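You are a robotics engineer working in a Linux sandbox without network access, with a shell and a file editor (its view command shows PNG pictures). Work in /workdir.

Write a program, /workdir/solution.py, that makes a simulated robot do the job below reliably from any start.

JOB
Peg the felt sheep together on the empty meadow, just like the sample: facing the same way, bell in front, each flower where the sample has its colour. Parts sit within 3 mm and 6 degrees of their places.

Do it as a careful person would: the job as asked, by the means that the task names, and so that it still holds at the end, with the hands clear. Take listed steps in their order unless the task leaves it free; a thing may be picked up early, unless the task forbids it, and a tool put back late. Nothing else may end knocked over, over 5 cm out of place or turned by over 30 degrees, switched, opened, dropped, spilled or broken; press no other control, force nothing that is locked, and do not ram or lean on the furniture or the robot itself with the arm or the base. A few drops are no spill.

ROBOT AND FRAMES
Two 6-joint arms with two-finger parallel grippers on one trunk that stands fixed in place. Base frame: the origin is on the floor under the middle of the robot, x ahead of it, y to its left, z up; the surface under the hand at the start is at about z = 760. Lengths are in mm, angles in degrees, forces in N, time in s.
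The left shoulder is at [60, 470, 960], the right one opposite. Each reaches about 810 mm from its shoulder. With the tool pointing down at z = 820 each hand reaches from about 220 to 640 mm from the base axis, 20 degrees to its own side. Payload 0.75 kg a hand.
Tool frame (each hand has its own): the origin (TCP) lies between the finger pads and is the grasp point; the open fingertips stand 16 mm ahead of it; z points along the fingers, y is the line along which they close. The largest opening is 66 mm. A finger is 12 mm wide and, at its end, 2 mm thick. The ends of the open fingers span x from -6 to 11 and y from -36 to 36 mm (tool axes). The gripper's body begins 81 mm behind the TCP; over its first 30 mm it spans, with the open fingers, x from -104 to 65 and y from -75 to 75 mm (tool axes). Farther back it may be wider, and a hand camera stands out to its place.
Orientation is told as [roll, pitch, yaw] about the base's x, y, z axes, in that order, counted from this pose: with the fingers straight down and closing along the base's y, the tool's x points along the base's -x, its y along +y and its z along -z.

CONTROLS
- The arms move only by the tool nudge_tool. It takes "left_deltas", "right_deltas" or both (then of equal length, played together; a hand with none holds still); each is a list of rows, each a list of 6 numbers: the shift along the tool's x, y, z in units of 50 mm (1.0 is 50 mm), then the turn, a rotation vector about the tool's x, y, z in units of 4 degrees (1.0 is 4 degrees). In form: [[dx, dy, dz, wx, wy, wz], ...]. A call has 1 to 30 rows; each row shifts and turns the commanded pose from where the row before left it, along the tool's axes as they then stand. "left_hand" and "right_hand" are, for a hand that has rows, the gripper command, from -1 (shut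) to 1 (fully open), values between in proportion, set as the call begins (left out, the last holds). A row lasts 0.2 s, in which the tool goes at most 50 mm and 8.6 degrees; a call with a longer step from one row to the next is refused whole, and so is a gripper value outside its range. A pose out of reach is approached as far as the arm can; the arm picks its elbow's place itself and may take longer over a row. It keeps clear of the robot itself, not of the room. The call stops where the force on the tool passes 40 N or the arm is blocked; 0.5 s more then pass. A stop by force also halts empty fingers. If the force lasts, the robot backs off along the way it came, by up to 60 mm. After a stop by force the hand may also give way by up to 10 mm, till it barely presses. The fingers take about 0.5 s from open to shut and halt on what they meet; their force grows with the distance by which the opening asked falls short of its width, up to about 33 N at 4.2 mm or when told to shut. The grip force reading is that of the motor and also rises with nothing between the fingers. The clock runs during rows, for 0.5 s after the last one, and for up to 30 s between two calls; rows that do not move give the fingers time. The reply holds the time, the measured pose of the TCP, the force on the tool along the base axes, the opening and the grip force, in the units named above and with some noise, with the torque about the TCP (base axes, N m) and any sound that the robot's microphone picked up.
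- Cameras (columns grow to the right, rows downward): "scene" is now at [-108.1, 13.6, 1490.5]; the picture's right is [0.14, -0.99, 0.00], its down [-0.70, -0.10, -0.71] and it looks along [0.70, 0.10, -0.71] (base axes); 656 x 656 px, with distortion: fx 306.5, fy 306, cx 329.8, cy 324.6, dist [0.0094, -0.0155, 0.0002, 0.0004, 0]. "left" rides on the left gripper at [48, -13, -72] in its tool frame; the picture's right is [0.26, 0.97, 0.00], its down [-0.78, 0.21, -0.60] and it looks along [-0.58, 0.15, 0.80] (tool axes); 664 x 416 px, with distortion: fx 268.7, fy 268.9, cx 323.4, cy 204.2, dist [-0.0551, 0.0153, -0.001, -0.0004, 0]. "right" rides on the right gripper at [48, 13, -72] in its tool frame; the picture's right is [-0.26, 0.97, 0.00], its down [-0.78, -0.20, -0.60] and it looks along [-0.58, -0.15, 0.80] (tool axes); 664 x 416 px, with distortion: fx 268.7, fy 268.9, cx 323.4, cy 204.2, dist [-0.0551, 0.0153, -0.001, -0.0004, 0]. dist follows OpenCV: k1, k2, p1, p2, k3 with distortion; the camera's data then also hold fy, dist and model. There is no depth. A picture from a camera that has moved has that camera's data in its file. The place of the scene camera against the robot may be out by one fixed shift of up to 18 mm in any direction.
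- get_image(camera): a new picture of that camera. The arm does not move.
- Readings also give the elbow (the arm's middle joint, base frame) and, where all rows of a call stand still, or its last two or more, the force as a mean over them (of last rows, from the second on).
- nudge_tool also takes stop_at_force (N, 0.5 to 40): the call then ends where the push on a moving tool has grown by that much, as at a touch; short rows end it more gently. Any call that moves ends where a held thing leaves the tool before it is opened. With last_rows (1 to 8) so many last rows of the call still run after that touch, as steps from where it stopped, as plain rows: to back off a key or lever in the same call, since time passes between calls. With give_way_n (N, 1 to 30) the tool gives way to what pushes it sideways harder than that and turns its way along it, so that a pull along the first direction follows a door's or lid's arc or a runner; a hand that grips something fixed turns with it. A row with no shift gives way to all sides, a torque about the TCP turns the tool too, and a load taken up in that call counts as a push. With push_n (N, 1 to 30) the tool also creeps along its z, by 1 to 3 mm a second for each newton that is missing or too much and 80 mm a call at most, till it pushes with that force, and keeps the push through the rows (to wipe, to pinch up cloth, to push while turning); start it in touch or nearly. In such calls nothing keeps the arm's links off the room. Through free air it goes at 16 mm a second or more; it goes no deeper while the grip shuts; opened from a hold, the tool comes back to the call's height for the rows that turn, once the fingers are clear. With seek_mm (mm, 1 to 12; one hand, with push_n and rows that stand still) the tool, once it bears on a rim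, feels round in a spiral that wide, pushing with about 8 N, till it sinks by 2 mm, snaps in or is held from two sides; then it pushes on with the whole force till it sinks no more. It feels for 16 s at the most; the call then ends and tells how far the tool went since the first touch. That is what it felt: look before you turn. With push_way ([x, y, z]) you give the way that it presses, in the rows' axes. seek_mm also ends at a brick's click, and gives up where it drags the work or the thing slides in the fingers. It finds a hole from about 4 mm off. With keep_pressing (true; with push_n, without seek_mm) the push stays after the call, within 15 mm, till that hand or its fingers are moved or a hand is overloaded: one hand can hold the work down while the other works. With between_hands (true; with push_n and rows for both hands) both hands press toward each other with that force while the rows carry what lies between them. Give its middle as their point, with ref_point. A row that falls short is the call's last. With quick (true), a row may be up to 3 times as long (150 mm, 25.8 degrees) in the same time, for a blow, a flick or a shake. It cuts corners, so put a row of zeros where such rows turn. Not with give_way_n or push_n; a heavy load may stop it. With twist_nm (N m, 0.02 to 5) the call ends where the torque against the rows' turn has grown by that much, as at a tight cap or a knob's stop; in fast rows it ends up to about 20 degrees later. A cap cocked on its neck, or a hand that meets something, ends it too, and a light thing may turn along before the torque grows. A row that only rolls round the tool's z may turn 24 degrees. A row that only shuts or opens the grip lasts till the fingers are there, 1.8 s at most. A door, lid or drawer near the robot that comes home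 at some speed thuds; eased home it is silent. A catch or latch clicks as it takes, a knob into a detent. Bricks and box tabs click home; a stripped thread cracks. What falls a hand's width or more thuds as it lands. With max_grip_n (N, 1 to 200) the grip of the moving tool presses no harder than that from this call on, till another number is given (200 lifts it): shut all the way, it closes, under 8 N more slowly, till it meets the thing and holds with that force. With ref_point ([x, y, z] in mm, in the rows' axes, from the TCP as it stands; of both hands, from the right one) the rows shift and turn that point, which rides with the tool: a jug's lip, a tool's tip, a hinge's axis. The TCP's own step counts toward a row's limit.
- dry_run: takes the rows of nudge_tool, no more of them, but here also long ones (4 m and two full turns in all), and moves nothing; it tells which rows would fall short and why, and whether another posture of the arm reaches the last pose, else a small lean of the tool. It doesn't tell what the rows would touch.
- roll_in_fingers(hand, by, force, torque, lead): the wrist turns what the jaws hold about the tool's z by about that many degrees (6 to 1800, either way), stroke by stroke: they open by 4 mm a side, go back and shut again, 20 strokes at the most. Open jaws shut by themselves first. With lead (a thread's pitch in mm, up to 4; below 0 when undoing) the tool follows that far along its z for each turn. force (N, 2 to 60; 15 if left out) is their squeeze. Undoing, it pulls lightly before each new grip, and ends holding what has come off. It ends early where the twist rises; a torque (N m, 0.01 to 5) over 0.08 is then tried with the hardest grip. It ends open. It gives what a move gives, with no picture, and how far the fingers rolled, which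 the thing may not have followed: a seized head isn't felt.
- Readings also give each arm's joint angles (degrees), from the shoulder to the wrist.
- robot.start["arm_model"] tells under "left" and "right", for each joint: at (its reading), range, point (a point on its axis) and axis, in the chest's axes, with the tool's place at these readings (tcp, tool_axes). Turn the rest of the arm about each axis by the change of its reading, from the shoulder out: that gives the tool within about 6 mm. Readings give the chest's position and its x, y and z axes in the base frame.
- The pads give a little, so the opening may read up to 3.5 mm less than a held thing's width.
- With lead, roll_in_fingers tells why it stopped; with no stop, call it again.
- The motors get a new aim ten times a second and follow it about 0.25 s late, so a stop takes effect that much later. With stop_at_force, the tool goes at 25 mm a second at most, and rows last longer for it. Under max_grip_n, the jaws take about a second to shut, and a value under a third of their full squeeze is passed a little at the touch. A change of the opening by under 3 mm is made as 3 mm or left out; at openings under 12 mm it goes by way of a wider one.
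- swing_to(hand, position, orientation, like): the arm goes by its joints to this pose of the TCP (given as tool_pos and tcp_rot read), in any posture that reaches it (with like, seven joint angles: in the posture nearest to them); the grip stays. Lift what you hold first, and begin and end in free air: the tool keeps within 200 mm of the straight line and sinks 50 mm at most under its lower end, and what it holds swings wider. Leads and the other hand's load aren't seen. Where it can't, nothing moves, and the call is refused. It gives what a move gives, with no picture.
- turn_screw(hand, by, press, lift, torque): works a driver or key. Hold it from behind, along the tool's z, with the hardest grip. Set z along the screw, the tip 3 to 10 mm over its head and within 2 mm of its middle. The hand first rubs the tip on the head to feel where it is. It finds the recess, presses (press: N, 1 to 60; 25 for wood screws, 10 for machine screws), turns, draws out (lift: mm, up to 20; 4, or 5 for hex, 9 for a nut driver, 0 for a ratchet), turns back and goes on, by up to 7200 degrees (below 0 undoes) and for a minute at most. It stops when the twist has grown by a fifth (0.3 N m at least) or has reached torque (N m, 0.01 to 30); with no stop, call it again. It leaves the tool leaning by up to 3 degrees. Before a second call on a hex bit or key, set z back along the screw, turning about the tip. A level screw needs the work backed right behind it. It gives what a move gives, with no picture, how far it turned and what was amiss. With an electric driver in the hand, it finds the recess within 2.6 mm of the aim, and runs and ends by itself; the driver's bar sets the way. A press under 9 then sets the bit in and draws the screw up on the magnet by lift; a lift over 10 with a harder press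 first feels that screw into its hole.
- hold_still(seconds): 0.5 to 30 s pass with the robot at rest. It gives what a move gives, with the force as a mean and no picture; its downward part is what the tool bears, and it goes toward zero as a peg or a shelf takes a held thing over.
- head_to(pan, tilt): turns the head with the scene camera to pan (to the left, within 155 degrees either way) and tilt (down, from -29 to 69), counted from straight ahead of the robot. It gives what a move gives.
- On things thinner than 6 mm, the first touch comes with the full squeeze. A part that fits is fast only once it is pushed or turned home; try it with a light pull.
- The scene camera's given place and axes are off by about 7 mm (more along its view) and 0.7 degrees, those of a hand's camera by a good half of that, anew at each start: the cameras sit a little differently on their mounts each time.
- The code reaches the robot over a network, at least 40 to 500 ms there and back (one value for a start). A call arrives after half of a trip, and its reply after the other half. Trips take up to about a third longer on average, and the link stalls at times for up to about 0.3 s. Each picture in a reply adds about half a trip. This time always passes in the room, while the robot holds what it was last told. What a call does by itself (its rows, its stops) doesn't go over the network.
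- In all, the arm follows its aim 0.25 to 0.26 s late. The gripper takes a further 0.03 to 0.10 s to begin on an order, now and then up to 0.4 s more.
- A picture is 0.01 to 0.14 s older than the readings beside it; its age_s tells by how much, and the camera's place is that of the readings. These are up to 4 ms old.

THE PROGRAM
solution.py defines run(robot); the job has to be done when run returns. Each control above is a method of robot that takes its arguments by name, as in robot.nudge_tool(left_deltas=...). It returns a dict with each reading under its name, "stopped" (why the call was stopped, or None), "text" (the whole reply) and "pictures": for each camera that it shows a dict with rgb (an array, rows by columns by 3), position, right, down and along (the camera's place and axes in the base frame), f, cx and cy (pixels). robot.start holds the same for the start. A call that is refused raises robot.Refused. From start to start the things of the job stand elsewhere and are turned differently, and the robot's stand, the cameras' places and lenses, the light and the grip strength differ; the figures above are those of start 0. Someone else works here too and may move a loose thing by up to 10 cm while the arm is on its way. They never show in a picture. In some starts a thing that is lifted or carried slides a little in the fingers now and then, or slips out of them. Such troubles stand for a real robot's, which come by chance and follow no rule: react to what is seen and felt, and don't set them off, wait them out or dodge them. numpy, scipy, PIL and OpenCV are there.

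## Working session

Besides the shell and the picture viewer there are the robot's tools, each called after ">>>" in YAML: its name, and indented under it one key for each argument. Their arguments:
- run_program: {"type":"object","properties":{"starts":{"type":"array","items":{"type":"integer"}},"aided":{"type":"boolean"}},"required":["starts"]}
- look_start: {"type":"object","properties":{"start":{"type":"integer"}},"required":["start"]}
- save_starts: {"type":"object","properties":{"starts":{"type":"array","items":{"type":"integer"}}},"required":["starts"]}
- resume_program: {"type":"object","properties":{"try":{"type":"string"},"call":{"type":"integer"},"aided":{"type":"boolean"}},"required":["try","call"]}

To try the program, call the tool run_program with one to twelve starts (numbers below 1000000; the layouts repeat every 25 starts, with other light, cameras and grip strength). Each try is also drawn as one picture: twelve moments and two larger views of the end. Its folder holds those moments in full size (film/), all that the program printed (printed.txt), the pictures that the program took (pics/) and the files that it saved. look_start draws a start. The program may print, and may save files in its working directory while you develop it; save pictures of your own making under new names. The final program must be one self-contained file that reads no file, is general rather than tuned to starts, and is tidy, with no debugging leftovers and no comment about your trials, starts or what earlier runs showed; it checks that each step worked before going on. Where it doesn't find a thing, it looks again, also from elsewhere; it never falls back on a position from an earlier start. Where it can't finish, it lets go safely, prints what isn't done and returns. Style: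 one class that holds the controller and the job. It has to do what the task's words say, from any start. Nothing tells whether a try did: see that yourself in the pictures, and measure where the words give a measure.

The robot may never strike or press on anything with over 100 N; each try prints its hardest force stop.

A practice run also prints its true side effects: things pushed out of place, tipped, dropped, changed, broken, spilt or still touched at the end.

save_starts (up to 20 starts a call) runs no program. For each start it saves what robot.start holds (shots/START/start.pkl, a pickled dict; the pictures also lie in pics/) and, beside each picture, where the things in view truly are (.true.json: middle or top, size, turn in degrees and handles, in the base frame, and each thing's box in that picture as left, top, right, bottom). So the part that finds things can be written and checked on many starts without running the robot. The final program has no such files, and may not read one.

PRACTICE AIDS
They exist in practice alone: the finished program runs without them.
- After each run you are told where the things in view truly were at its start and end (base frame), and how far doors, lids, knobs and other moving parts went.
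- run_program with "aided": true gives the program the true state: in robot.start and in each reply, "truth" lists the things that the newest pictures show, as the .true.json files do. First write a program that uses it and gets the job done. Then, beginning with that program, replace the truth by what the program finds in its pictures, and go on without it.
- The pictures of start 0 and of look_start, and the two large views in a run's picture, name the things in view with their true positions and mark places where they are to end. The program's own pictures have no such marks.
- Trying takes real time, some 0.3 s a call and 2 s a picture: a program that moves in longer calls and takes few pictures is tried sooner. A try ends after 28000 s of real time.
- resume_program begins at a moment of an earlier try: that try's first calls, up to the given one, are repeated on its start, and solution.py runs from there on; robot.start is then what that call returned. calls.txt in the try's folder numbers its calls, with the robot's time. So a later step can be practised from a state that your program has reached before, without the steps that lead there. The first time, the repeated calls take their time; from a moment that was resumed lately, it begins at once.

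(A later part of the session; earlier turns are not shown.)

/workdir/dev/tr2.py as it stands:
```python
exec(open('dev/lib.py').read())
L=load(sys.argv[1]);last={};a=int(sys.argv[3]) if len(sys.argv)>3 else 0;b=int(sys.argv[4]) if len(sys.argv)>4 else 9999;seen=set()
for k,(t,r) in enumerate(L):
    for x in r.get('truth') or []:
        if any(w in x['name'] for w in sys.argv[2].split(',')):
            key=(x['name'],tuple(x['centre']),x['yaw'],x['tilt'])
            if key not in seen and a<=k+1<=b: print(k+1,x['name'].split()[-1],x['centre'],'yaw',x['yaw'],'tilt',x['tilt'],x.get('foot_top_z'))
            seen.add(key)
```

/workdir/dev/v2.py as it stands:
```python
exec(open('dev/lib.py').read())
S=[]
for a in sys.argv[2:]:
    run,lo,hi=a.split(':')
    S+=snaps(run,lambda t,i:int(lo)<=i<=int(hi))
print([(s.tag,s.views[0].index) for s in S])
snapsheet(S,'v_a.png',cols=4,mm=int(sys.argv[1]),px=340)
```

View /workdir/v_a.png

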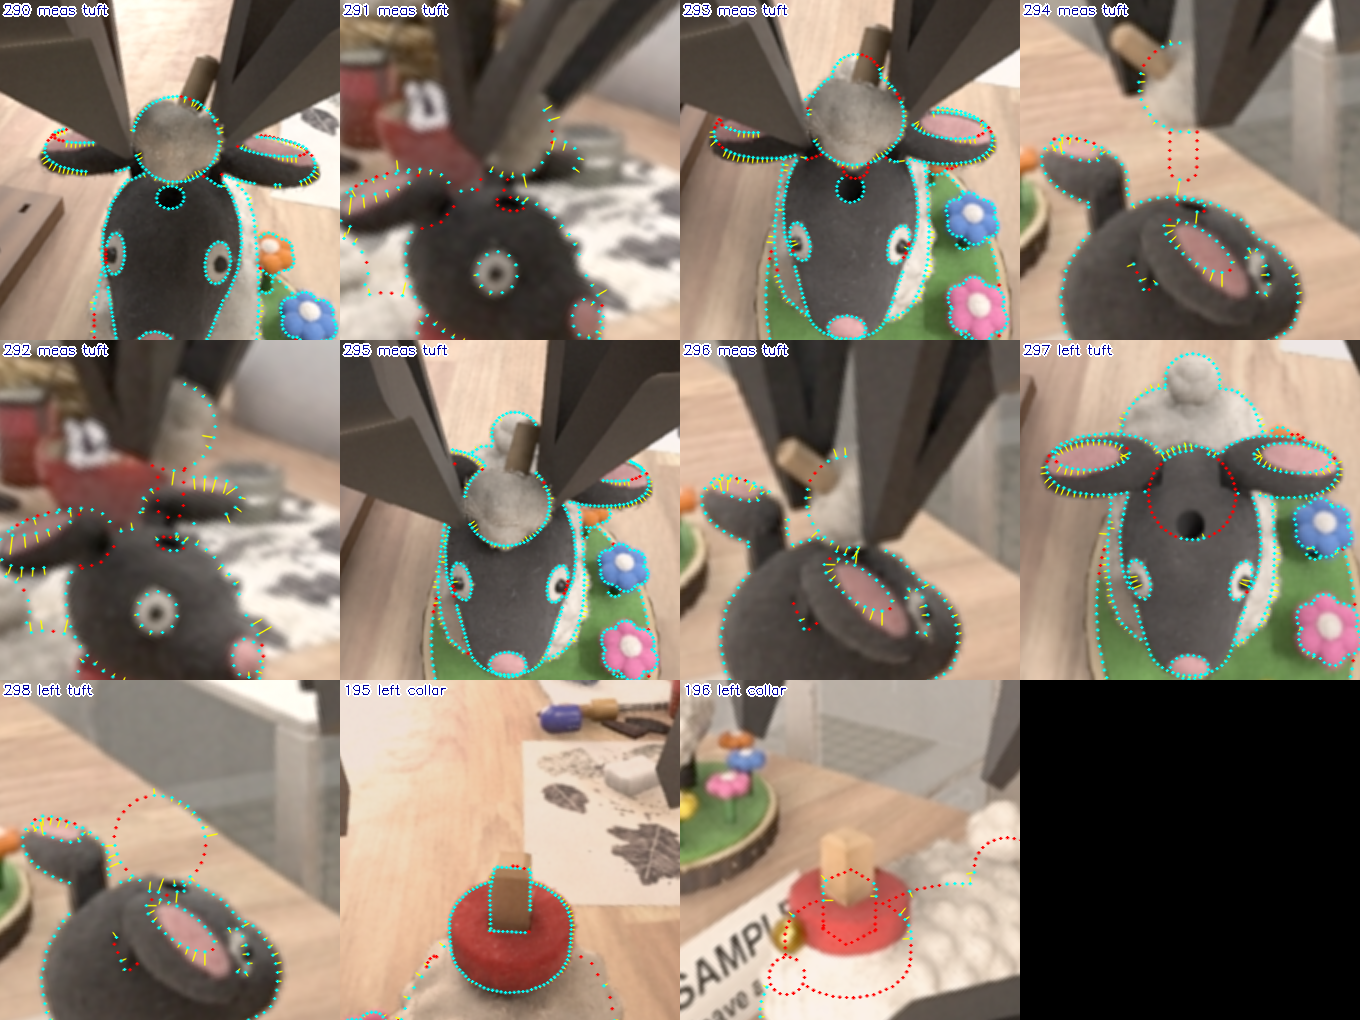

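```bash
cd /workdir && python3 dev/v2.py 70 031_start70:279:289 2>&1 | tail -3; sed -n 66,121p src/c_vision.py; sed -n 149,221p src/c_vision.py; sed -n 301,331p src/c_vision.py; sed -n 386,410p src/c_vision.py
```

```text
[('left ear', 279), ('spot tuft', 281), ('again tuft', 281), ('spot tuft', 282), ('spot tuft', 283), ('hold tuft', 284), ('meas tuft', 285), ('meas tuft', 288)]
    pixels = pixels.astype(np.float32)
    return cv2.remap(image, pixels[..., 0], pixels[..., 1], cv2.INTER_LINEAR, borderMode=cv2.BORDER_REPLICATE)


def stuff_map(view, stuff):
    """How much each pixel looks like this stuff, from 0 to 255."""
    if stuff not in view.maps:
        red, green, blue = cv2.split(view.rgb)
        total = red + green + blue + 20
        colours = Record(light=(total - 20) / 3, warm=(red - blue) / total, rosy=(red - green) / total,
                         lime=(green - blue) / total)
        view.maps[stuff] = np.round(255 * LOOKS[stuff](colours)).astype(np.uint8)
    return view.maps[stuff]


def likeness(view, stuff, pixels):
    """How much these pixels look like this stuff, from 0 to 1."""
    return sample(stuff_map(view, stuff), pixels) / np.float32(255)


def dark(light, zero, one):
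    return ramp(np.log(light + 5), np.log(zero + 5), np.log(one + 5))


def darker_than_around(light, size):
    around = cv2.morphologyEx(light, cv2.MORPH_CLOSE, np.ones((size, size), np.uint8))
    return (light + 4) / (around + 4)


PLAIN_WOOD, WOOD_COLOUR = np.array([1.19, 1.0, 0.82]), np.array([200.0, 160.0, 130.0], np.float32)
LOOKS = {
    "finger": lambda c: dark(c.light, 150, 45),
    "black": lambda c: dark(c.light, 170, 35) * ramp(np.hypot(c.rosy - 0.04, c.lime - 0.03), 0.16, 0.05),
    "wool": lambda c: ramp(c.light, 50, 130) * ramp(np.abs(c.warm - 0.02), 0.15, 0.04) * ramp(np.abs(c.rosy - 0.02), 0.11, 0.05),
    "white": lambda c: dark(c.light, 50, 150) * ramp(np.hypot(c.rosy - 0.03, c.lime - 0.03), 0.13, 0.04),
    "grass": lambda c: ramp(c.rosy, 0.0, -0.1) * ramp(c.lime, 0.05, 0.12) * ramp(c.light, 30, 60),
    "not grass": lambda c: 1 - LOOKS["grass"](c),
    "red": lambda c: ramp(c.rosy, 0.16, 0.3) * ramp(np.abs(c.lime), 0.13, 0.08),
    "gold": lambda c: ramp(c.lime, 0.1, 0.19) * ramp(c.rosy, -0.02, 0.03),
    "peg": lambda c: ramp(c.lime, 0.05, 0.105) * ramp(c.rosy, 0.02, 0.06) * ramp(c.light, 20, 40),
    "skin": lambda c: ramp(c.rosy - 1.5 * c.lime, 0.02, 0.09) * ramp(c.light, 60, 110) * ramp(c.rosy, 0.26, 0.2) * ramp(c.warm, 0.0, 0.04),
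    "pit": lambda c: ramp(darker_than_around(c.light, 25), 0.85, 0.35),
    "stem": lambda c: dark(c.light, 130, 35) * ramp(c.rosy, 0.03, -0.04) * ramp(c.lime, 0.0, 0.06),
    "yellow": lambda c: ramp(c.lime, 0.14, 0.26) * ramp(c.rosy, 0.19, 0.13) * ramp(c.rosy, -0.06, -0.02),
    "orange": lambda c: ramp(c.lime, 0.09, 0.14) * ramp(c.rosy, 0.16, 0.23),
    "pink": lambda c: ramp(c.lime, 0.01, -0.05) * ramp(c.rosy, 0.1, 0.17),
    "blue": lambda c: ramp(c.warm, -0.04, -0.17) * ramp(c.light, 30, 55),
}


# ---------------------------------------------------------------- fitting shapes to pictures

LEVEL_DOUBT, USUAL_DOUBT, FALLEN_DOUBT = (5, 5, 0.01, 0.01, 0.01, 8), (5, 5, 1.5, 2, 2, 12), (5, 5, 4, 12, 12, 12)
FOCUS_WIDTH = 20.0


def outline(view, thing, scene, spacing=2.5):
    """Points on the outlines of a thing's pieces which nothing in the scene hides."""
    eye = view.pose[:3, 3]
    found = []
    for index, piece in enumerate(thing.shape):
        points = carry(thing.pose, piece.points)
        local = carry(inv(view.pose), points)
        if piece.stuff is None or local[:, 2].min() < 15:
            continue
        if piece.facing is not None and angle_between(thing.pose[:3, :3] @ piece.facing, eye - points[0]) > 76:
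            continue
        pixels = to_pixels(view, local)
        ring = cv2.convexHull(pixels.astype(np.float32), returnPoints=False)[:, 0]
        side = np.roll(pixels[ring], -1, 0) - pixels[ring]
        ends = np.cumsum(norm(side))
        count = int(np.clip(ends[-1] / spacing, 10, 120))
        at = (np.arange(count) + 0.5) * ends[-1] / count
        k = np.searchsorted(ends, at)
        share = ((ends[k] - at) / norm(side)[k])[:, None]
        normals = side[k, ::-1] * [1, -1] / norm(side)[k, None]
        width = np.ptp(pixels[ring] @ normals.T, axis=0)
        found.append(np.c_[points[ring[k]] * share + points[np.roll(ring, -1)[k]] * (1 - share),
                           normals, width, np.full(count, index)])
    found = np.concatenate(found + [np.zeros((0, 7))])
    pixels = project(view, found[:, :3])
    keep = in_picture(view, pixels, 4) & (found[:, 2] > thing.floor)
    found, pixels = found[keep], pixels[keep]
    points, normals, owner = found[:, :3], found[:, 3:5], found[:, 6].astype(int)
    stuff = np.array([piece.stuff or "" for piece in thing.shape])[owner]
    keep = np.ones(len(points), bool)
    if len(points):
        ways = rays(view, np.r_[pixels - normals, pixels + 2 * normals])
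        depth = np.tile(norm(points - eye), 2)
        behind, beyond = np.full(len(points), np.inf), np.full(len(points), "", object)
        for other in scene:
            for index, piece in enumerate(other.shape):
                if piece.solid:
                    hits = hit_depths(eye, ways, other.pose, piece)
                    if other is thing:
                        hits[np.tile(owner == index, 2)] = np.inf
                        hits[np.tile([p.facing is not None and p.on == index for p in thing.shape], 1)[
                            np.tile(owner, 2)]] = np.inf
                    keep &= ~np.any((hits < depth - 1.5).reshape(2, -1), 0)
                    closer = hits[len(points):] < behind
                    behind[closer], beyond[closer] = hits[len(points):][closer], piece.like
        keep &= beyond != stuff
    return Record(points=points[keep], pixels=pixels[keep], normals=normals[keep], width=found[keep, 5],
                  owner=owner[keep], stuff=stuff[keep])


def find_edges(view, line, search):
    """For each outline point: how far out the picture's edge lies, and how clear it is.

    Wool takes on the colour of what is round it, so any change of colour may be its edge."""
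    steps = np.arange(-search - 4, search + 4.01, 0.5)
    spots = line.pixels[:, None] + steps[None, :, None] * line.normals[:, None]
    alike = np.zeros(spots.shape[:2])
    for stuff in set(line.stuff):
        alike[line.stuff == stuff] = likeness(view, stuff, spots[line.stuff == stuff])
    colours, at = sample(view.rgb, spots), np.arange(8, len(steps) - 8)
    clear, contrast = (sum(values[:, at - k] - values[:, at + k] for k in range(1, 6)) / 5 for values in (alike, colours))
    woolly = line.stuff == "wool"
    clear[woolly] = np.maximum(clear[woolly], 0.3 * ramp(norm(contrast[woolly]), 15, 80))
    best = np.argmax(clear * (1 - 0.4 * (steps[at] / search) ** 2), 1)
    rows = np.arange(len(best))
    colours = colours[rows[:, None], at[best, None] + np.arange(-5, 6)]
    inner, outer = colours[:, :2].mean(1), colours[:, -2:].mean(1)
    inside = np.einsum("nkc,nc->nk", colours - outer[:, None], inner - outer) / (
        np.sum((inner - outer) ** 2, 1)[:, None] + 1)
    offset = steps[at[best]] + 0.5 * np.clip(inside, -0.1, 1.1).sum(1) - 2.75
    return offset, ramp(clear[rows, best], 0.08, 0.3) * ramp(norm(inner - outer), 8, 25)


def slide(view, thing, scene, reach):
    """The shift in the picture, up to reach pixels, that best puts a thing's outline on its edges, and its score."""
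    line = outline(view, thing, scene)
    if len(line.points) < 8:
        return np.zeros(2), 0.0
    steps = np.arange(-reach, reach + 0.1, 1.0 if reach < 12 else 1.5)
    shifts = np.stack(np.meshgrid(steps, steps), -1).reshape(-1, 2)
    weight = np.sqrt([thing.shape[index].trust for index in line.owner])
    across = line.normals * np.clip(line.width / 3, 0.8, 1.8)[:, None]
    score = np.zeros(len(shifts))
    for stuff in set(line.stuff):
        mine = line.stuff == stuff
        inner, outer = (likeness(view, stuff, (line.pixels + way * across)[mine] + shifts[:, None]) for way in (-1, 1))
        score += (inner - outer) @ weight[mine] / (weight.sum() + 10)
    best = np.argmax(score * (1 - 0.25 * (norm(shifts) / reach) ** 2))
    return shifts[best], score[best]


def search(view, thing, poses, reach, scene=()):
    """Try a thing at these poses, each slid level by up to reach mm; the slid poses with their scores."""
    tried = []
    for pose in poses:
        trial = place(thing.shape, pose, floor=thing.floor)
        middle = (pose @ thing.pivot)[:3, 3]
        pixels = reach * view.lens[0, 0] / norm(middle - view.pose[:3, 3])
        step, score = slide(view, trial, [trial, *scene, *view.fingers], np.clip(pixels, 2, 40))
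        moved = on_level(view, project(view, [middle]) + step, middle[2])[0] - middle
        tried.append(Record(pose=shift(*moved) @ pose, score=score))
    return tried


def best_views(views, point, scene, count=5):
    """The views that show the place round a point best."""
    points = point + np.r_[np.zeros((1, 3)), ring(18, count=4)]
    worth = [np.mean(sight(view, points) * (1 - 0.9 * hidden(view.pose[:3, 3], points, scene))) for view in views]
    return [views[k] for k in np.argsort(worth)[::-1][:count] if worth[k] > 0.12]


def rate(views, thing, scene):
    """How well a fitted thing explains the pictures, from 0 to 1."""
    contrast = [slide(view, thing, [thing, *scene, *view.fingers], 1)[1] for view in views]
    return float(np.sqrt(thing.match * max(np.mean(contrast), 0)))


def recognise(views, shape, poses, scene, floor=-np.inf, doubt=USUAL_DOUBT, reach=8):
    """The shape fitted from the likeliest of these poses, with its rating."""
    tries = []
    if views:
        tried = [search(view, place(shape, None, floor=floor), poses, reach, scene) for view in views[:3]]
        for trials in sorted(zip(*tried), key=lambda trials: -sum(trial.score for trial in trials))[:3]:
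            thing = place(shape, max(trials, key=lambda trial: trial.score).pose, doubt, floor)
            fit(views, [thing], scene, (7, 4, 2.5, 2))
            thing.rating = rate(views, thing, scene)
            tries.append(thing)
    return max(tries, key=lambda thing: thing.rating, default=Record(rating=0.0))
```

View /workdir/v_a.png

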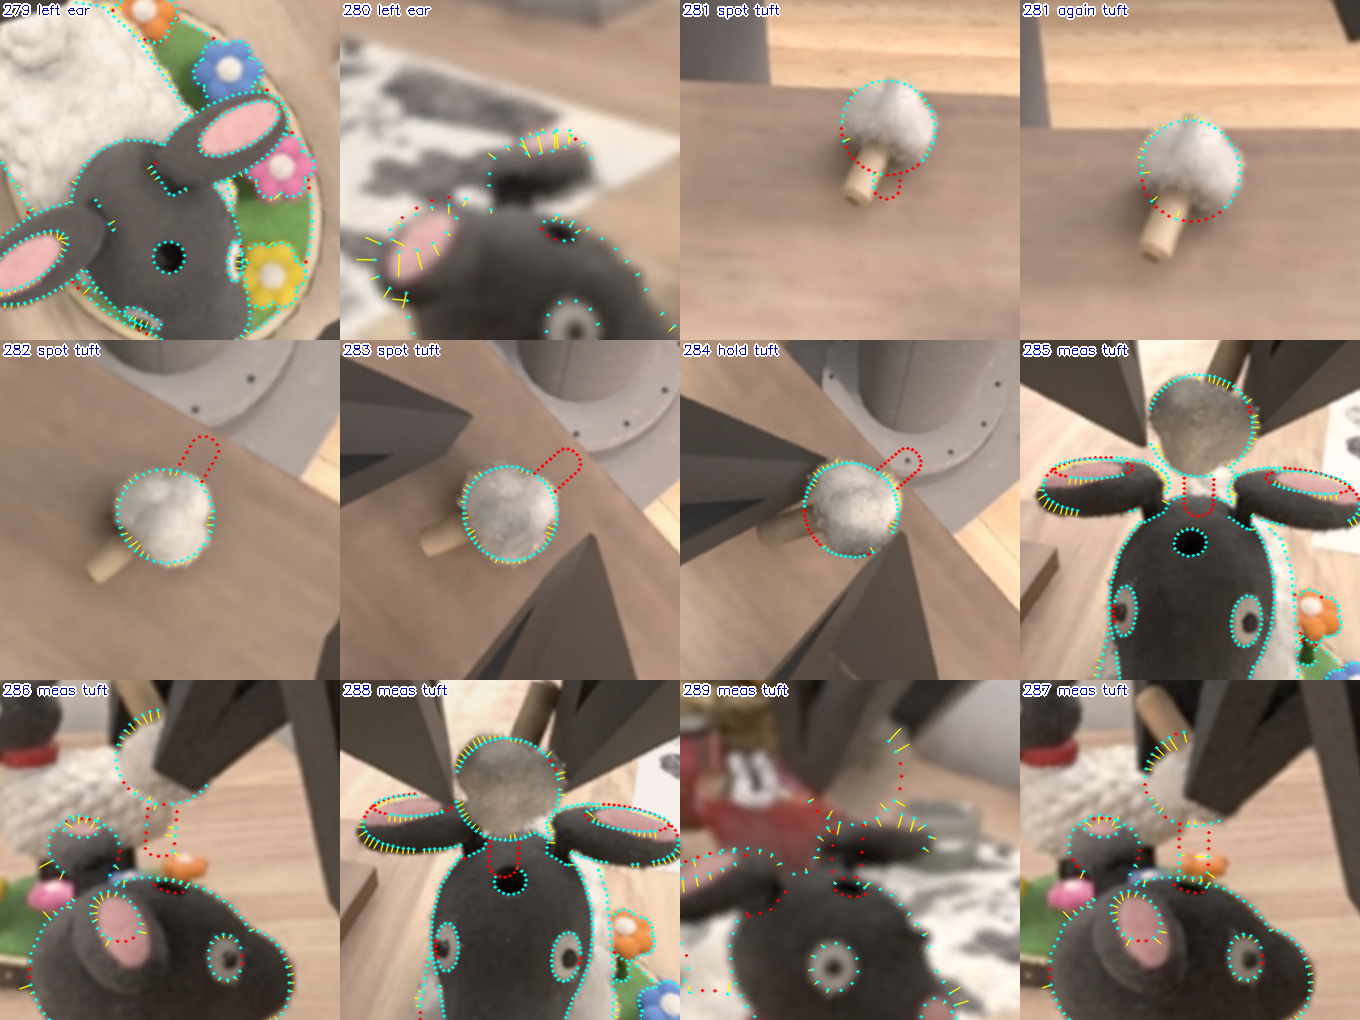

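```bash
cd /workdir && awk '/SEAT tuft 9/{f=1} /SEAT collar/{f=0} f' runs/031_start54/notes.txt | tail -9 | cut -c1-170; python3 dev/tr2.py 031_start54 tuft 430 726 | cut -c1-150 | awk '{k=$0; sub(/^[0-9]+ /,"",k); if (k!=p) print; p=k}' | head -12; echo; awk '/slipped/{f=1} f' runs/031_start68/notes.txt | cut -c1-200 | head -14; grep -B12 -m1 "slipped" runs/031_start68/notes.txt | cut -c1-170
```

```text
   PRESS tuft [ 1.2 11.5] [  0.4   0.5 -10.9] F [-0.3, 0.3, -0.4] sag [-0.2 -1.7 -0.1 -0.1 -0.5  0.3]
[t1088 c456]   meas w 0.46 m 0.69 n 83 seat [-0.   1.4 -4.3  0.6 -0.9 -1.1] hand [ 1.1  0.3  1.1  1.3 -1.7 -1.3] rel [ 0.6  2.3 -7.3 -0.7 -1.6 74.3]
   PRESS tuft [ 1.2 13.5] [ 2.2 -2.2 -7.7] F [0.8, -0.6, 2.1] sag [-0.2 -1.7 -0.1 -0.1 -0.5  0.3]
[t1092 c459]   meas w 0.52 m 0.67 n 77 seat [ 2.4 -0.9 -0.2 -0.4  0.4  0.7] hand [ 1.1  0.4  1.6  0.1 -1.  -0.3] rel [ 0.6  0.7 -7.9  0.2  0.8 73.9]
   PRESS tuft [ 1.2 15.5] [ 2.4 -3.  -8.3] F [2.5, -4.2, 3.3] sag [-0.2 -1.7 -0.1 -0.1 -0.5  0.3]
[t1097 c462]   meas w 0.48 m 0.68 n 77 seat [ 0.  -1.4  0.7  1.2  1.3 -0.6] hand [ 1.7  0.3  0.9 -0.7 -2.2  0.7] rel [-0.6  2.1 -8.8  4.3 -0.1 73.9]
   SINK [ 1.   5.  11.5] [ 1.9 -0.8 -8.9] True
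[t1108 c468]   meas w 0.80 m 0.99 n 58 seat [-1.5  0.3  2.6  0.2 -0.6  1.7] rel [ 1.5 -1.  -0.6 -0.   0.  74.2]
  DONE tuft [1.2 0. ] m 0.99
431 tuft [593.0, 177.0, 775.0] yaw 89.0 tilt 1 [760.0, 789.0]
432 tuft [593.0, 178.0, 775.0] yaw 89.0 tilt 1 [760.0, 789.0]
433 tuft [593.0, 179.0, 787.0] yaw 89.0 tilt 1 [772.0, 802.0]
434 tuft [593.0, 178.0, 802.0] yaw 89.0 tilt 1 [787.0, 817.0]
437 tuft [594.0, 178.0, 803.0] yaw 89.0 tilt 1 [788.0, 817.0]
438 tuft [535.0, -67.0, 889.0] yaw 34.0 tilt 2 [874.0, 904.0]
439 tuft [535.0, -65.0, 873.0] yaw 34.0 tilt 2 [858.0, 888.0]
444 tuft [538.0, -64.0, 871.0] yaw 35.0 tilt 2 [856.0, 886.0]
446 tuft [538.0, -65.0, 873.0] yaw 35.0 tilt 2 [858.0, 888.0]
450 tuft [538.0, -66.0, 870.0] yaw 35.0 tilt 2 [856.0, 885.0]
451 tuft [539.0, -66.0, 862.0] yaw 34.0 tilt 2 [848.0, 877.0]
452 tuft [539.0, -66.0, 863.0] yaw 34.0 tilt 2 [848.0, 877.0]

TROUBLE the leg part slipped out of the fingers @ advance put_down insert travel follow drive
the leg part slipped out of the fingers; looking again
[t541 c215] LETGO {'left': (0.0, False), 'right': (65.9, False)}
[t607 c239]  INSPECT body 0.49 False [ 445. -135.  761.]
  again body r 0.64 upset False tilt 1 [ 0.9 -0.6 -0.2  1.  -1.9 -1.5] true [([449.0, -135.0, 796.0], -90.0, 0)]
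[t619 c241]  INSPECT leg 0.66 True [503.  13. 785.]
  again leg r 0.72 upset True tilt 89 [-2.1 -0.1  0.   0.3  1.8 -0.1] true [([302.0, 49.0, 792.0], -90.0, 0), ([515.0, 39.0, 785.0], 165.0, 90), ([302.0, 11.0, 792.0], -90.0, 0), ([342.0, 10.0, 792.0]
[t641 c246]  INSPECT ear 0.57 True [253.  90. 780.]
  again ear r 0.57 upset True tilt 177 [-0.3 -3.8 -0.5  2.1 -0.6  1.3] true [([390.0, 31.0, 764.0], -167.0, 31), ([264.0, 100.0, 770.0], 153.0, 180)]
[t647 c248] STOCK ####........... [('leg', np.float64(0.47)), ('tuft', np.float64(0.46))] missing []
[t647 c248] SEAT leg 4 try 2
[t647 c248]  pick leg left lean 25/24 w 11.0 cost 0.5  [296.  49. 766.]
  spot r 0.51 m 0.83 n 51 [ 0.9  2.9  0.3  0.2 -0.4 -0.8]
  spot r 0.58 m 0.88 n 71 [-0.1 -2.5  1.5  0.2  0.  -0.3]
   SINK [ 1.  5. 15.] [  1.1  -1.3 -13.6] True
[t496 c201]   meas w 0.91 m 0.97 n 111 seat [ 1.5 -0.8  0.  -0.4 -0.5  0.1] rel [  0.5   0.4  -0.1  -0.7  -0.8 119.7]
  DONE pink [0.3 0.9] m 0.97
[t496 c201] SEAT leg 4 try 1
[t496 c201]  pick leg left lean 25/23 w 11.0 cost 0.5  [336.  49. 764.]
  spot r 0.61 m 0.90 n 52 [-2.5 -0.8  0.5 -0.4  0.5 -0.5]
  spot r 0.70 m 1.00 n 69 [ 1.1 -0.7  1.5 -0.1  0.3 -0.3]
   edge [ 0.2 -0.2  1.4] dz -3.0 F [0.8, 0.0, -0.3]
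[t518 c209]   grip 9.6 17.6 F [0.0, -0.8, 0.0] q [ 64.  31.  98. -27.  32.  57.]
  hold [-1.3 -0.5 -0.5 -0.6 -3.8  1.2] 9.6
  onward 0.4 False
   STOPPED 215 stopped in row 30 (left hand): the held thing left the tool; the commanded pose is now the measured one
TROUBLE the leg part slipped out of the fingers @ advance put_down insert travel follow drive
```

```bash
cd /workdir && awk '/SEAT ear/{f=1} f' runs/031_start61/notes.txt | grep -v "^   edge\|PRESS\|spot r\|sway\|LETGO\|looking again\|grip.* 2[0-9]\.[0-9] F" | sed 's/_run_module_as_main _run_code <module>//; s/np.float64//g' | cut -c1-165
```

```text
[t2246 c898] SEAT ear 12 try 1
  detours 480 best 9.0 in 21s
[t2246 c898]  pick ear left lean 60/34 w 15.6 cost 10.8 rest [659. 173. 763.]
[t2293 c911]   grip 14.8 6.7 F [1.5, -1.3, -0.6] q [26. 62. 48.  1. 36. 21.]
[t2294 c912]   grip 14.4 19.4 F [-1.2, -0.3, 1.3] q [26. 62. 48.  1. 36. 21.]
  hold [-0.8 -0.1  0.1 -2.5  1.6  1.6] 14.4
  onward 9.5 (array([ 348., -112.,  763.,  -28.,   27., -128.]), False)
  again ear r 0.47 upset False tilt 30 [ 1.5 -1.4 -0.6 -2.7  0.6 -5.9] true [([600.0, -90.0, 764.0], -116.0, 31), ([364.0, -123.0, 764.0], -134.0, 31)]
[t2330 c926] SEAT ear 12 try 2
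[t2330 c926]  pick ear right lean 60/35 w 15.6 cost 6.5  [ 349. -113.  762.]
[t2364 c937]   grip 14.6 7.6 F [0.4, 1.4, 0.0] q [ 61.  49.  74. -31.  77. 113.]
[t2365 c938]   grip 14.0 16.7 F [1.2, 2.3, 0.2] q [ 61.  49.  75. -31.  77. 113.]
  hold [-0.6 -0.2 -0.3 -7.8  0.7  7.4] 14.0
  onward 7.6 False
[t2391 c947]   meas w 0.85 m 0.68 n 100 seat [ 1.  -0.2  2.4 -0.3 -0.1  0. ] hand [-1.5  1.7 -0.2  2.2 -4.6 16.1] rel [ -4.6   2.4   9.1   5.2  12.2 -10.5]
[t2412 c954]   meas w 0.86 m 0.57 n 105 seat [-0.6 -0.4 -0.1  0.1  0.7  0.3] hand [ 1.4 -0.2 -0.3 -5.7  8.7  4.9] rel [-0.4 -1.3  8.1 -8.1  6.1  2.1] apart 68
TROUBLE the ear part sits badly in the fingers @ _run_code <module> advance put_down insert
  hold [  0.4  -0.8  -1.5 -13.1  -2.9   5.2] 11.6
  detours 480 best 9.8 in 20s
  again ear r 0.51 upset True tilt 70 [ 2.6 -1.8  0.7 60.4  0.8  2.5] true [([600.0, -90.0, 764.0], -116.0, 31), ([499.0, -96.0, 766.0], -66.0, 71)]
[t2464 c966]  INSPECT ear 0.51 True [483. -93. 763.]
  again ear r 0.52 upset True tilt 69 [-0.4  0.3  0.1 -0.9  1.  -0.8] true [([600.0, -90.0, 764.0], -116.0, 31), ([499.0, -96.0, 766.0], -66.0, 71)]
[t2538 c989]  INSPECT ear 0.56 True [481. -94. 763.]
  again ear r 0.58 upset True tilt 72 [-0.1  1.   0.9 -0.3  3.   1.9] true [([600.0, -90.0, 764.0], -116.0, 31), ([499.0, -96.0, 766.0], -66.0, 71)]
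[t2548 c991] STOCK ############... [('tuft', (0.45))] missing []
[t2548 c991] SEAT ear 12 try 3
  detours 1056 best 10.6 in 35s
  detours 480 best 11.1 in 21s
[t2548 c991]  pick ear right lean 72/2 w 31.3 cost 13.6 rest [481. -93. 764.]
[t2598 c1000]   grip 31.0 8.3 F [0.7, -0.4, -0.6] q [ 41.  55.  55.  -2.  67. 126.]
  hold [-1.5 -0.3 -1.3  4.5 -5.2 -1.1] 31.0
  onward 12.3 (array([ 370., -132.,  763.,  -57.,   57.,   76.]), False)
  again ear r 0.48 upset True tilt 74 [ 0.5  0.5  0.1 -0.5  0.2  0.5] true [([600.0, -90.0, 764.0], -116.0, 31), ([360.0, -126.0, 766.0], 80.0, 71)]
[t2624 c1012]  INSPECT ear 0.48 True [ 371. -132.  764.]
  again ear r 0.46 upset True tilt 73 [-0.6 -0.7  0.5  0.1 -2.  -0.6] true [([600.0, -90.0, 764.0], -116.0, 31), ([360.0, -126.0, 766.0], 80.0, 71)]
[t2629 c1014] SEAT ear 12 try 4
[t2629 c1014]  pick ear left lean 45/28 w 29.0 cost 5.3  [ 370. -133.  764.]
[t2661 c1026]   grip 28.8 7.4 F [-0.1, -0.8, 0.0] q [ 61.  58.  55.  13.  39. 146.]
  hold [-1.  -0.7  0.6 -0.9 -2.7  0.8] 28.8
  onward 3.6 False
[t2688 c1036]   meas w 0.93 m 0.84 n 131 seat [-0.3 -0.7  0.1 -0.4  0.1  0.6] hand [ 0.1  0.2 -0.1  1.2  2.4 -1.2] rel [ 1.7 -0.9 11.5 -1.6  2.2 -0.4]
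[t2702 c1042]   meas w 0.90 m 0.81 n 145 seat [-0.   0.4 -0.4 -0.1 -0.1  0.5] hand [-0.3 -0.3  0.3 -0.6  2.5  1.3] rel [ 0.4 -2.1  4.6  1.3  2.8 -1.3] apart 63
[t2708 c1046]   meas w 0.86 m 0.85 n 80 seat [-0.7 -0.4  0.6 -0.5  0.3 -2.3] hand [-0.4  0.1  1.4  0.   4.4 -0.3] rel [ 1.3  0.4 -4.7  2.1  7.7  1.3]
   SINK [1.  5.  5.7] [ 1.1 -0.7 -4.7] True
TROUBLE the ear part is not seen where it should be @ advance put_down insert measure
[t2785 c1073]  INSPECT ear 0.54 True [685.  66. 763.]
  again ear r 0.67 upset True tilt 72 [ 0.5 -0.3  1.  -3.4  2.5  1.4] true [([600.0, -90.0, 764.0], -116.0, 31), ([691.0, 78.0, 766.0], -36.0, 72)]
[t2816 c1078] STOCK ############... [('tuft', (0.47))] missing []
[t2816 c1078] SEAT ear 12 try 5
  detours 480 best 12.8 in 20s
[t2816 c1078]  pick ear right lean 52/29 w 31.3 cost 16.8 rest [583. -81. 762.]
[t2864 c1090]   grip 31.2 7.2 F [-2.0, -1.2, 1.1] q [ 33.  60.  50.  12.  44. -27.]
  hold [-1.7  0.1 -0.2  7.9  6.4 -5.7] 31.2
  onward 15.1 (array([480., -93., 763., -32.,  12., -85.]), False)
  again ear r 0.57 upset False tilt 29 [ 0.2 -1.7 -0.7  3.4 -1.1  0. ] true [([498.0, -94.0, 764.0], -86.0, 28), ([691.0, 78.0, 766.0], -36.0, 72)]
[t2898 c1103] SEAT ear 12 try 6
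[t2898 c1103]  pick ear right lean 65/42 w 16.3 cost 7.5  [480. -95. 762.]
[t2923 c1113]   grip 14.8 6.4 F [0.7, 0.4, 0.4] q [ 54.  52.  73. -51.  53. -92.]
  hold [-1.2  0.4  0.1 -7.8  0.7 -7.1] 14.2
  onward 5.1 False
[t2948 c1123]   meas w 0.85 m 0.90 n 141 seat [ 1.6  1.1 -0.2 -0.6 -0.9 -0.6] hand [-1.5 -0.6  1.6 -3.3  0.8 -1.9] rel [ 3.2  0.5 10.   0.3 -3.4 -1.8]
[t2969 c1131]   meas w 0.83 m 0.90 n 157 seat [0.  0.1 0.  0.  0.  0.1] hand [-0.7 -0.4  0.8 -0.5 -1.4 -1. ] rel [ 3.2  0.8  7.4 -1.2 -0.7 -1.2] apart 63
[t2975 c1135]   meas w 0.76 m 0.92 n 93 seat [-1.3  0.7  0.2 -0.5 -0.2 -0.3] hand [ 0.5  0.2 -0.3 -0.1  0.9  0.5] rel [ 2.3  1.4 -3.5 -0.5  4.4 -3.1]
[t2979 c1138]   meas w 0.82 m 0.91 n 91 seat [-0.6  0.7 -0.4  0.1 -0.5  1.3] hand [ 0.5  0.3 -0.5 -1.  -3.7 -0.8] rel [ 2.1  0.9 -2.8 -5.8  7.3 -5.7]
[t2983 c1141]   meas w 0.82 m 0.88 n 90 seat [-1.  -1.   0.6  0.2 -0.  -0.2] hand [  0.7   0.3  -0.6  -2.7 -11.   -3.1] rel [  2.2   1.3  -3.4 -14.    8.7  -6.7]
   SINK [1. 5. 9.] [ 2.5 -0.8 -3.3] False
TROUBLE the ear part sits badly in the fingers @ advance put_down insert tool seating
  hold [ 0.   0.1 -0.2  0.5 -0.8 -0.4] 14.0
  detours 480 best 9.9 in 18s
   STOPPED 1148 stopped in row 13 (right hand): the held thing left the tool; the commanded pose is now the measured one
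TROUBLE the ear part slipped out of the fingers @ review let_go put_away put_down lay travel follow drive
[t3108 c1174]  INSPECT ear 0.49 True [685.  66. 764.]
  again ear r 0.66 upset True tilt 73 [ 0.3 -0.4  0.8 -2.5  1.6  0.8] true [([497.0, -64.0, 770.0], 129.0, 133), ([691.0, 78.0, 766.0], -36.0, 72)]
[t3140 c1179]  INSPECT ear 0.6 True [482. -68. 777.]
  again ear r 0.58 upset True tilt 142 [-0.4  1.8 -0.3  0.5 -2.2 -3.3] true [([497.0, -64.0, 770.0], 129.0, 133), ([691.0, 78.0, 766.0], -36.0, 72)]
[t3162 c1184] STOCK ############... [('tuft', (0.46))] missing []
[t3162 c1184] SEAT ear 12 try 7
  detours 1056 best 14.9 in 37s
[t3162 c1184]  pick ear right lean 115/30 w 29.0 cost 21.5 rest [481. -66. 776.]
[t3213 c1195]   grip 29.2 7.4 F [-3.9, -2.9, 5.7] q [  34.   64.   43.   28.   74. -109.]
  hold [-1.4  0.4 -0.5 -0.4  2.9 -3.3] 29.0
  onward 16.4 (array([ 375., -126.,  763.,  -75.,   43.,  101.]), False)
  again ear r 0.39 upset True tilt 73 [ 1.4 -2.2 -0.1 -0.9  1.2  0.6] true [([364.0, -129.0, 766.0], 110.0, 71), ([691.0, 78.0, 766.0], -36.0, 72)]
[t3246 c1208]  INSPECT ear 0.39 True [ 376. -128.  763.]
  again ear r 0.56 upset True tilt 73 [ 0.8  0.4  0.6  1.8 -2.9  0.3] true [([364.0, -129.0, 766.0], 110.0, 71), ([691.0, 78.0, 766.0], -36.0, 72)]
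[t3252 c1210] SEAT ear 12 try 8
[t3252 c1210]  pick ear left lean 45/28 w 29.0 cost 6.3  [ 377. -128.  764.]
[t3289 c1224]   grip 28.8 5.7 F [1.5, -3.5, 0.1] q [ 66.  63.  43. -11.  48.  16.]
  hold [-0.9 -0.  -0.7 -5.1  0.8  1.5] 28.8
  detours 1056 best 15.9 in 37s
  onward 17.8 (array([481., -28., 763., -92.,  25., 124.]), False)
  again ear r 0.60 upset True tilt 73 [ 2.8 -2.8  0.7  2.4 -1.3 -0.6] true [([472.0, -37.0, 766.0], 137.0, 71), ([691.0, 78.0, 766.0], -36.0, 72)]
[t3341 c1235]  INSPECT ear 0.6 True [484. -30. 764.]
  again ear r 0.50 upset True tilt 73 [ 0.9  2.6  0.3  0.6 -0.8 -0.7] true [([472.0, -37.0, 766.0], 137.0, 71), ([691.0, 78.0, 766.0], -36.0, 72)]
[t3361 c1240] SEAT ear 12 try 9
[t3361 c1240]  pick ear left lean 50/24 w 29.0 cost 6.6  [484. -28. 765.]
[t3403 c1254]   grip 28.0 8.3 F [1.5, -2.6, 0.4] q [ 56.  65.  38. -14.  58.  33.]
  hold [ 0.2  0.   0.2  7.9 -8.  -3.5] 28.0
  detours 1056 best 16.9 in 37s
  onward 20.5 (array([475., -42., 763., -57.,  57.,  76.]), False)
  again ear r 0.61 upset True tilt 82 [ 6.4 -6.6  0.9 -8.7  7.7 -0.1] true [([473.0, -40.0, 767.0], 130.0, 81), ([691.0, 78.0, 766.0], -36.0, 72)]
[t3454 c1265]  INSPECT ear 0.61 True [481. -49. 764.]
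  again ear r 0.49 upset True tilt 82 [ 0.5  2.   0.1 -0.2 -0.4 -0.8] true [([473.0, -40.0, 767.0], 130.0, 81), ([691.0, 78.0, 766.0], -36.0, 72)]
[t3478 c1270] SEAT ear 12 try 10
[t3478 c1270]  pick ear left lean 45/38 w 29.0 cost 9.7  [482. -47. 764.]
TROUBLE the fingers missed the ear part @ _run_code <module> advance pick take
TROUBLE the left arm was stopped: out of reach @ _run_code <module> review overview travel follow drive
[t3592 c1309]  INSPECT ear 0.52 True [685.  65. 763.]
  again ear r 0.67 upset True tilt 73 [-0.1 -0.1  1.1 -3.7  3.4  1.7] true [([474.0, -55.0, 766.0], 58.0, 72), ([691.0, 78.0, 766.0], -36.0, 72)]
[t3641 c1314]  INSPECT ear 0.5 True [487. -55. 764.]
  again ear r 0.56 upset True tilt 170 [-12.6  -8.7  17.   84.  -75.6   7.7] true [([474.0, -55.0, 766.0], 58.0, 72), ([691.0, 78.0, 766.0], -36.0, 72)]
[t3663 c1319] STOCK ############... [('tuft', (0.5))] missing []
[t3663 c1319] SEAT ear 13 try 1
  detours 1056 best 7.8 in 36s
[t3663 c1319]  pick ear right lean 135/38 w 15.6 cost 22.3 rest [474. -64. 781.]
  again ear r 0.44 upset True tilt 81 [ 13.   10.6 -13.7 -80.9  67.7 -13.4] true [([474.0, -55.0, 766.0], 58.0, 72), ([691.0, 78.0, 766.0], -36.0, 72)]
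  moved
[t3698 c1321] SEAT ear 13 try 2
  detours 1056 best 7.8 in 36s
[t3698 c1321]  pick ear right lean 75/9 w 29.0 cost 11.4 rest [487. -53. 767.]
[t3746 c1329]   grip 28.8 5.6 F [1.9, 2.7, -0.9] q [46. 61. 44. -4. 74. -3.]
  hold [ 1.  -0.5 -0.7  6.4  5.6  1.1] 28.8
  onward 9.9 (array([ 350., -132.,  764.,  -57.,  -57.,  -76.]), False)
  again ear r 0.55 upset True tilt 73 [0.2 1.3 0.4 0.4 2.1 0.4] true [([365.0, -125.0, 766.0], -82.0, 72), ([691.0, 78.0, 766.0], -36.0, 72)]
[t3774 c1341]  INSPECT ear 0.55 True [ 350. -131.  764.]
  again ear r 0.60 upset True tilt 72 [-0.   0.3  0.1  0.1  0.6 -0.4] true [([365.0, -125.0, 766.0], -82.0, 72), ([691.0, 78.0, 766.0], -36.0, 72)]
QUIT
END 3776.0 3972.4240283966064
```

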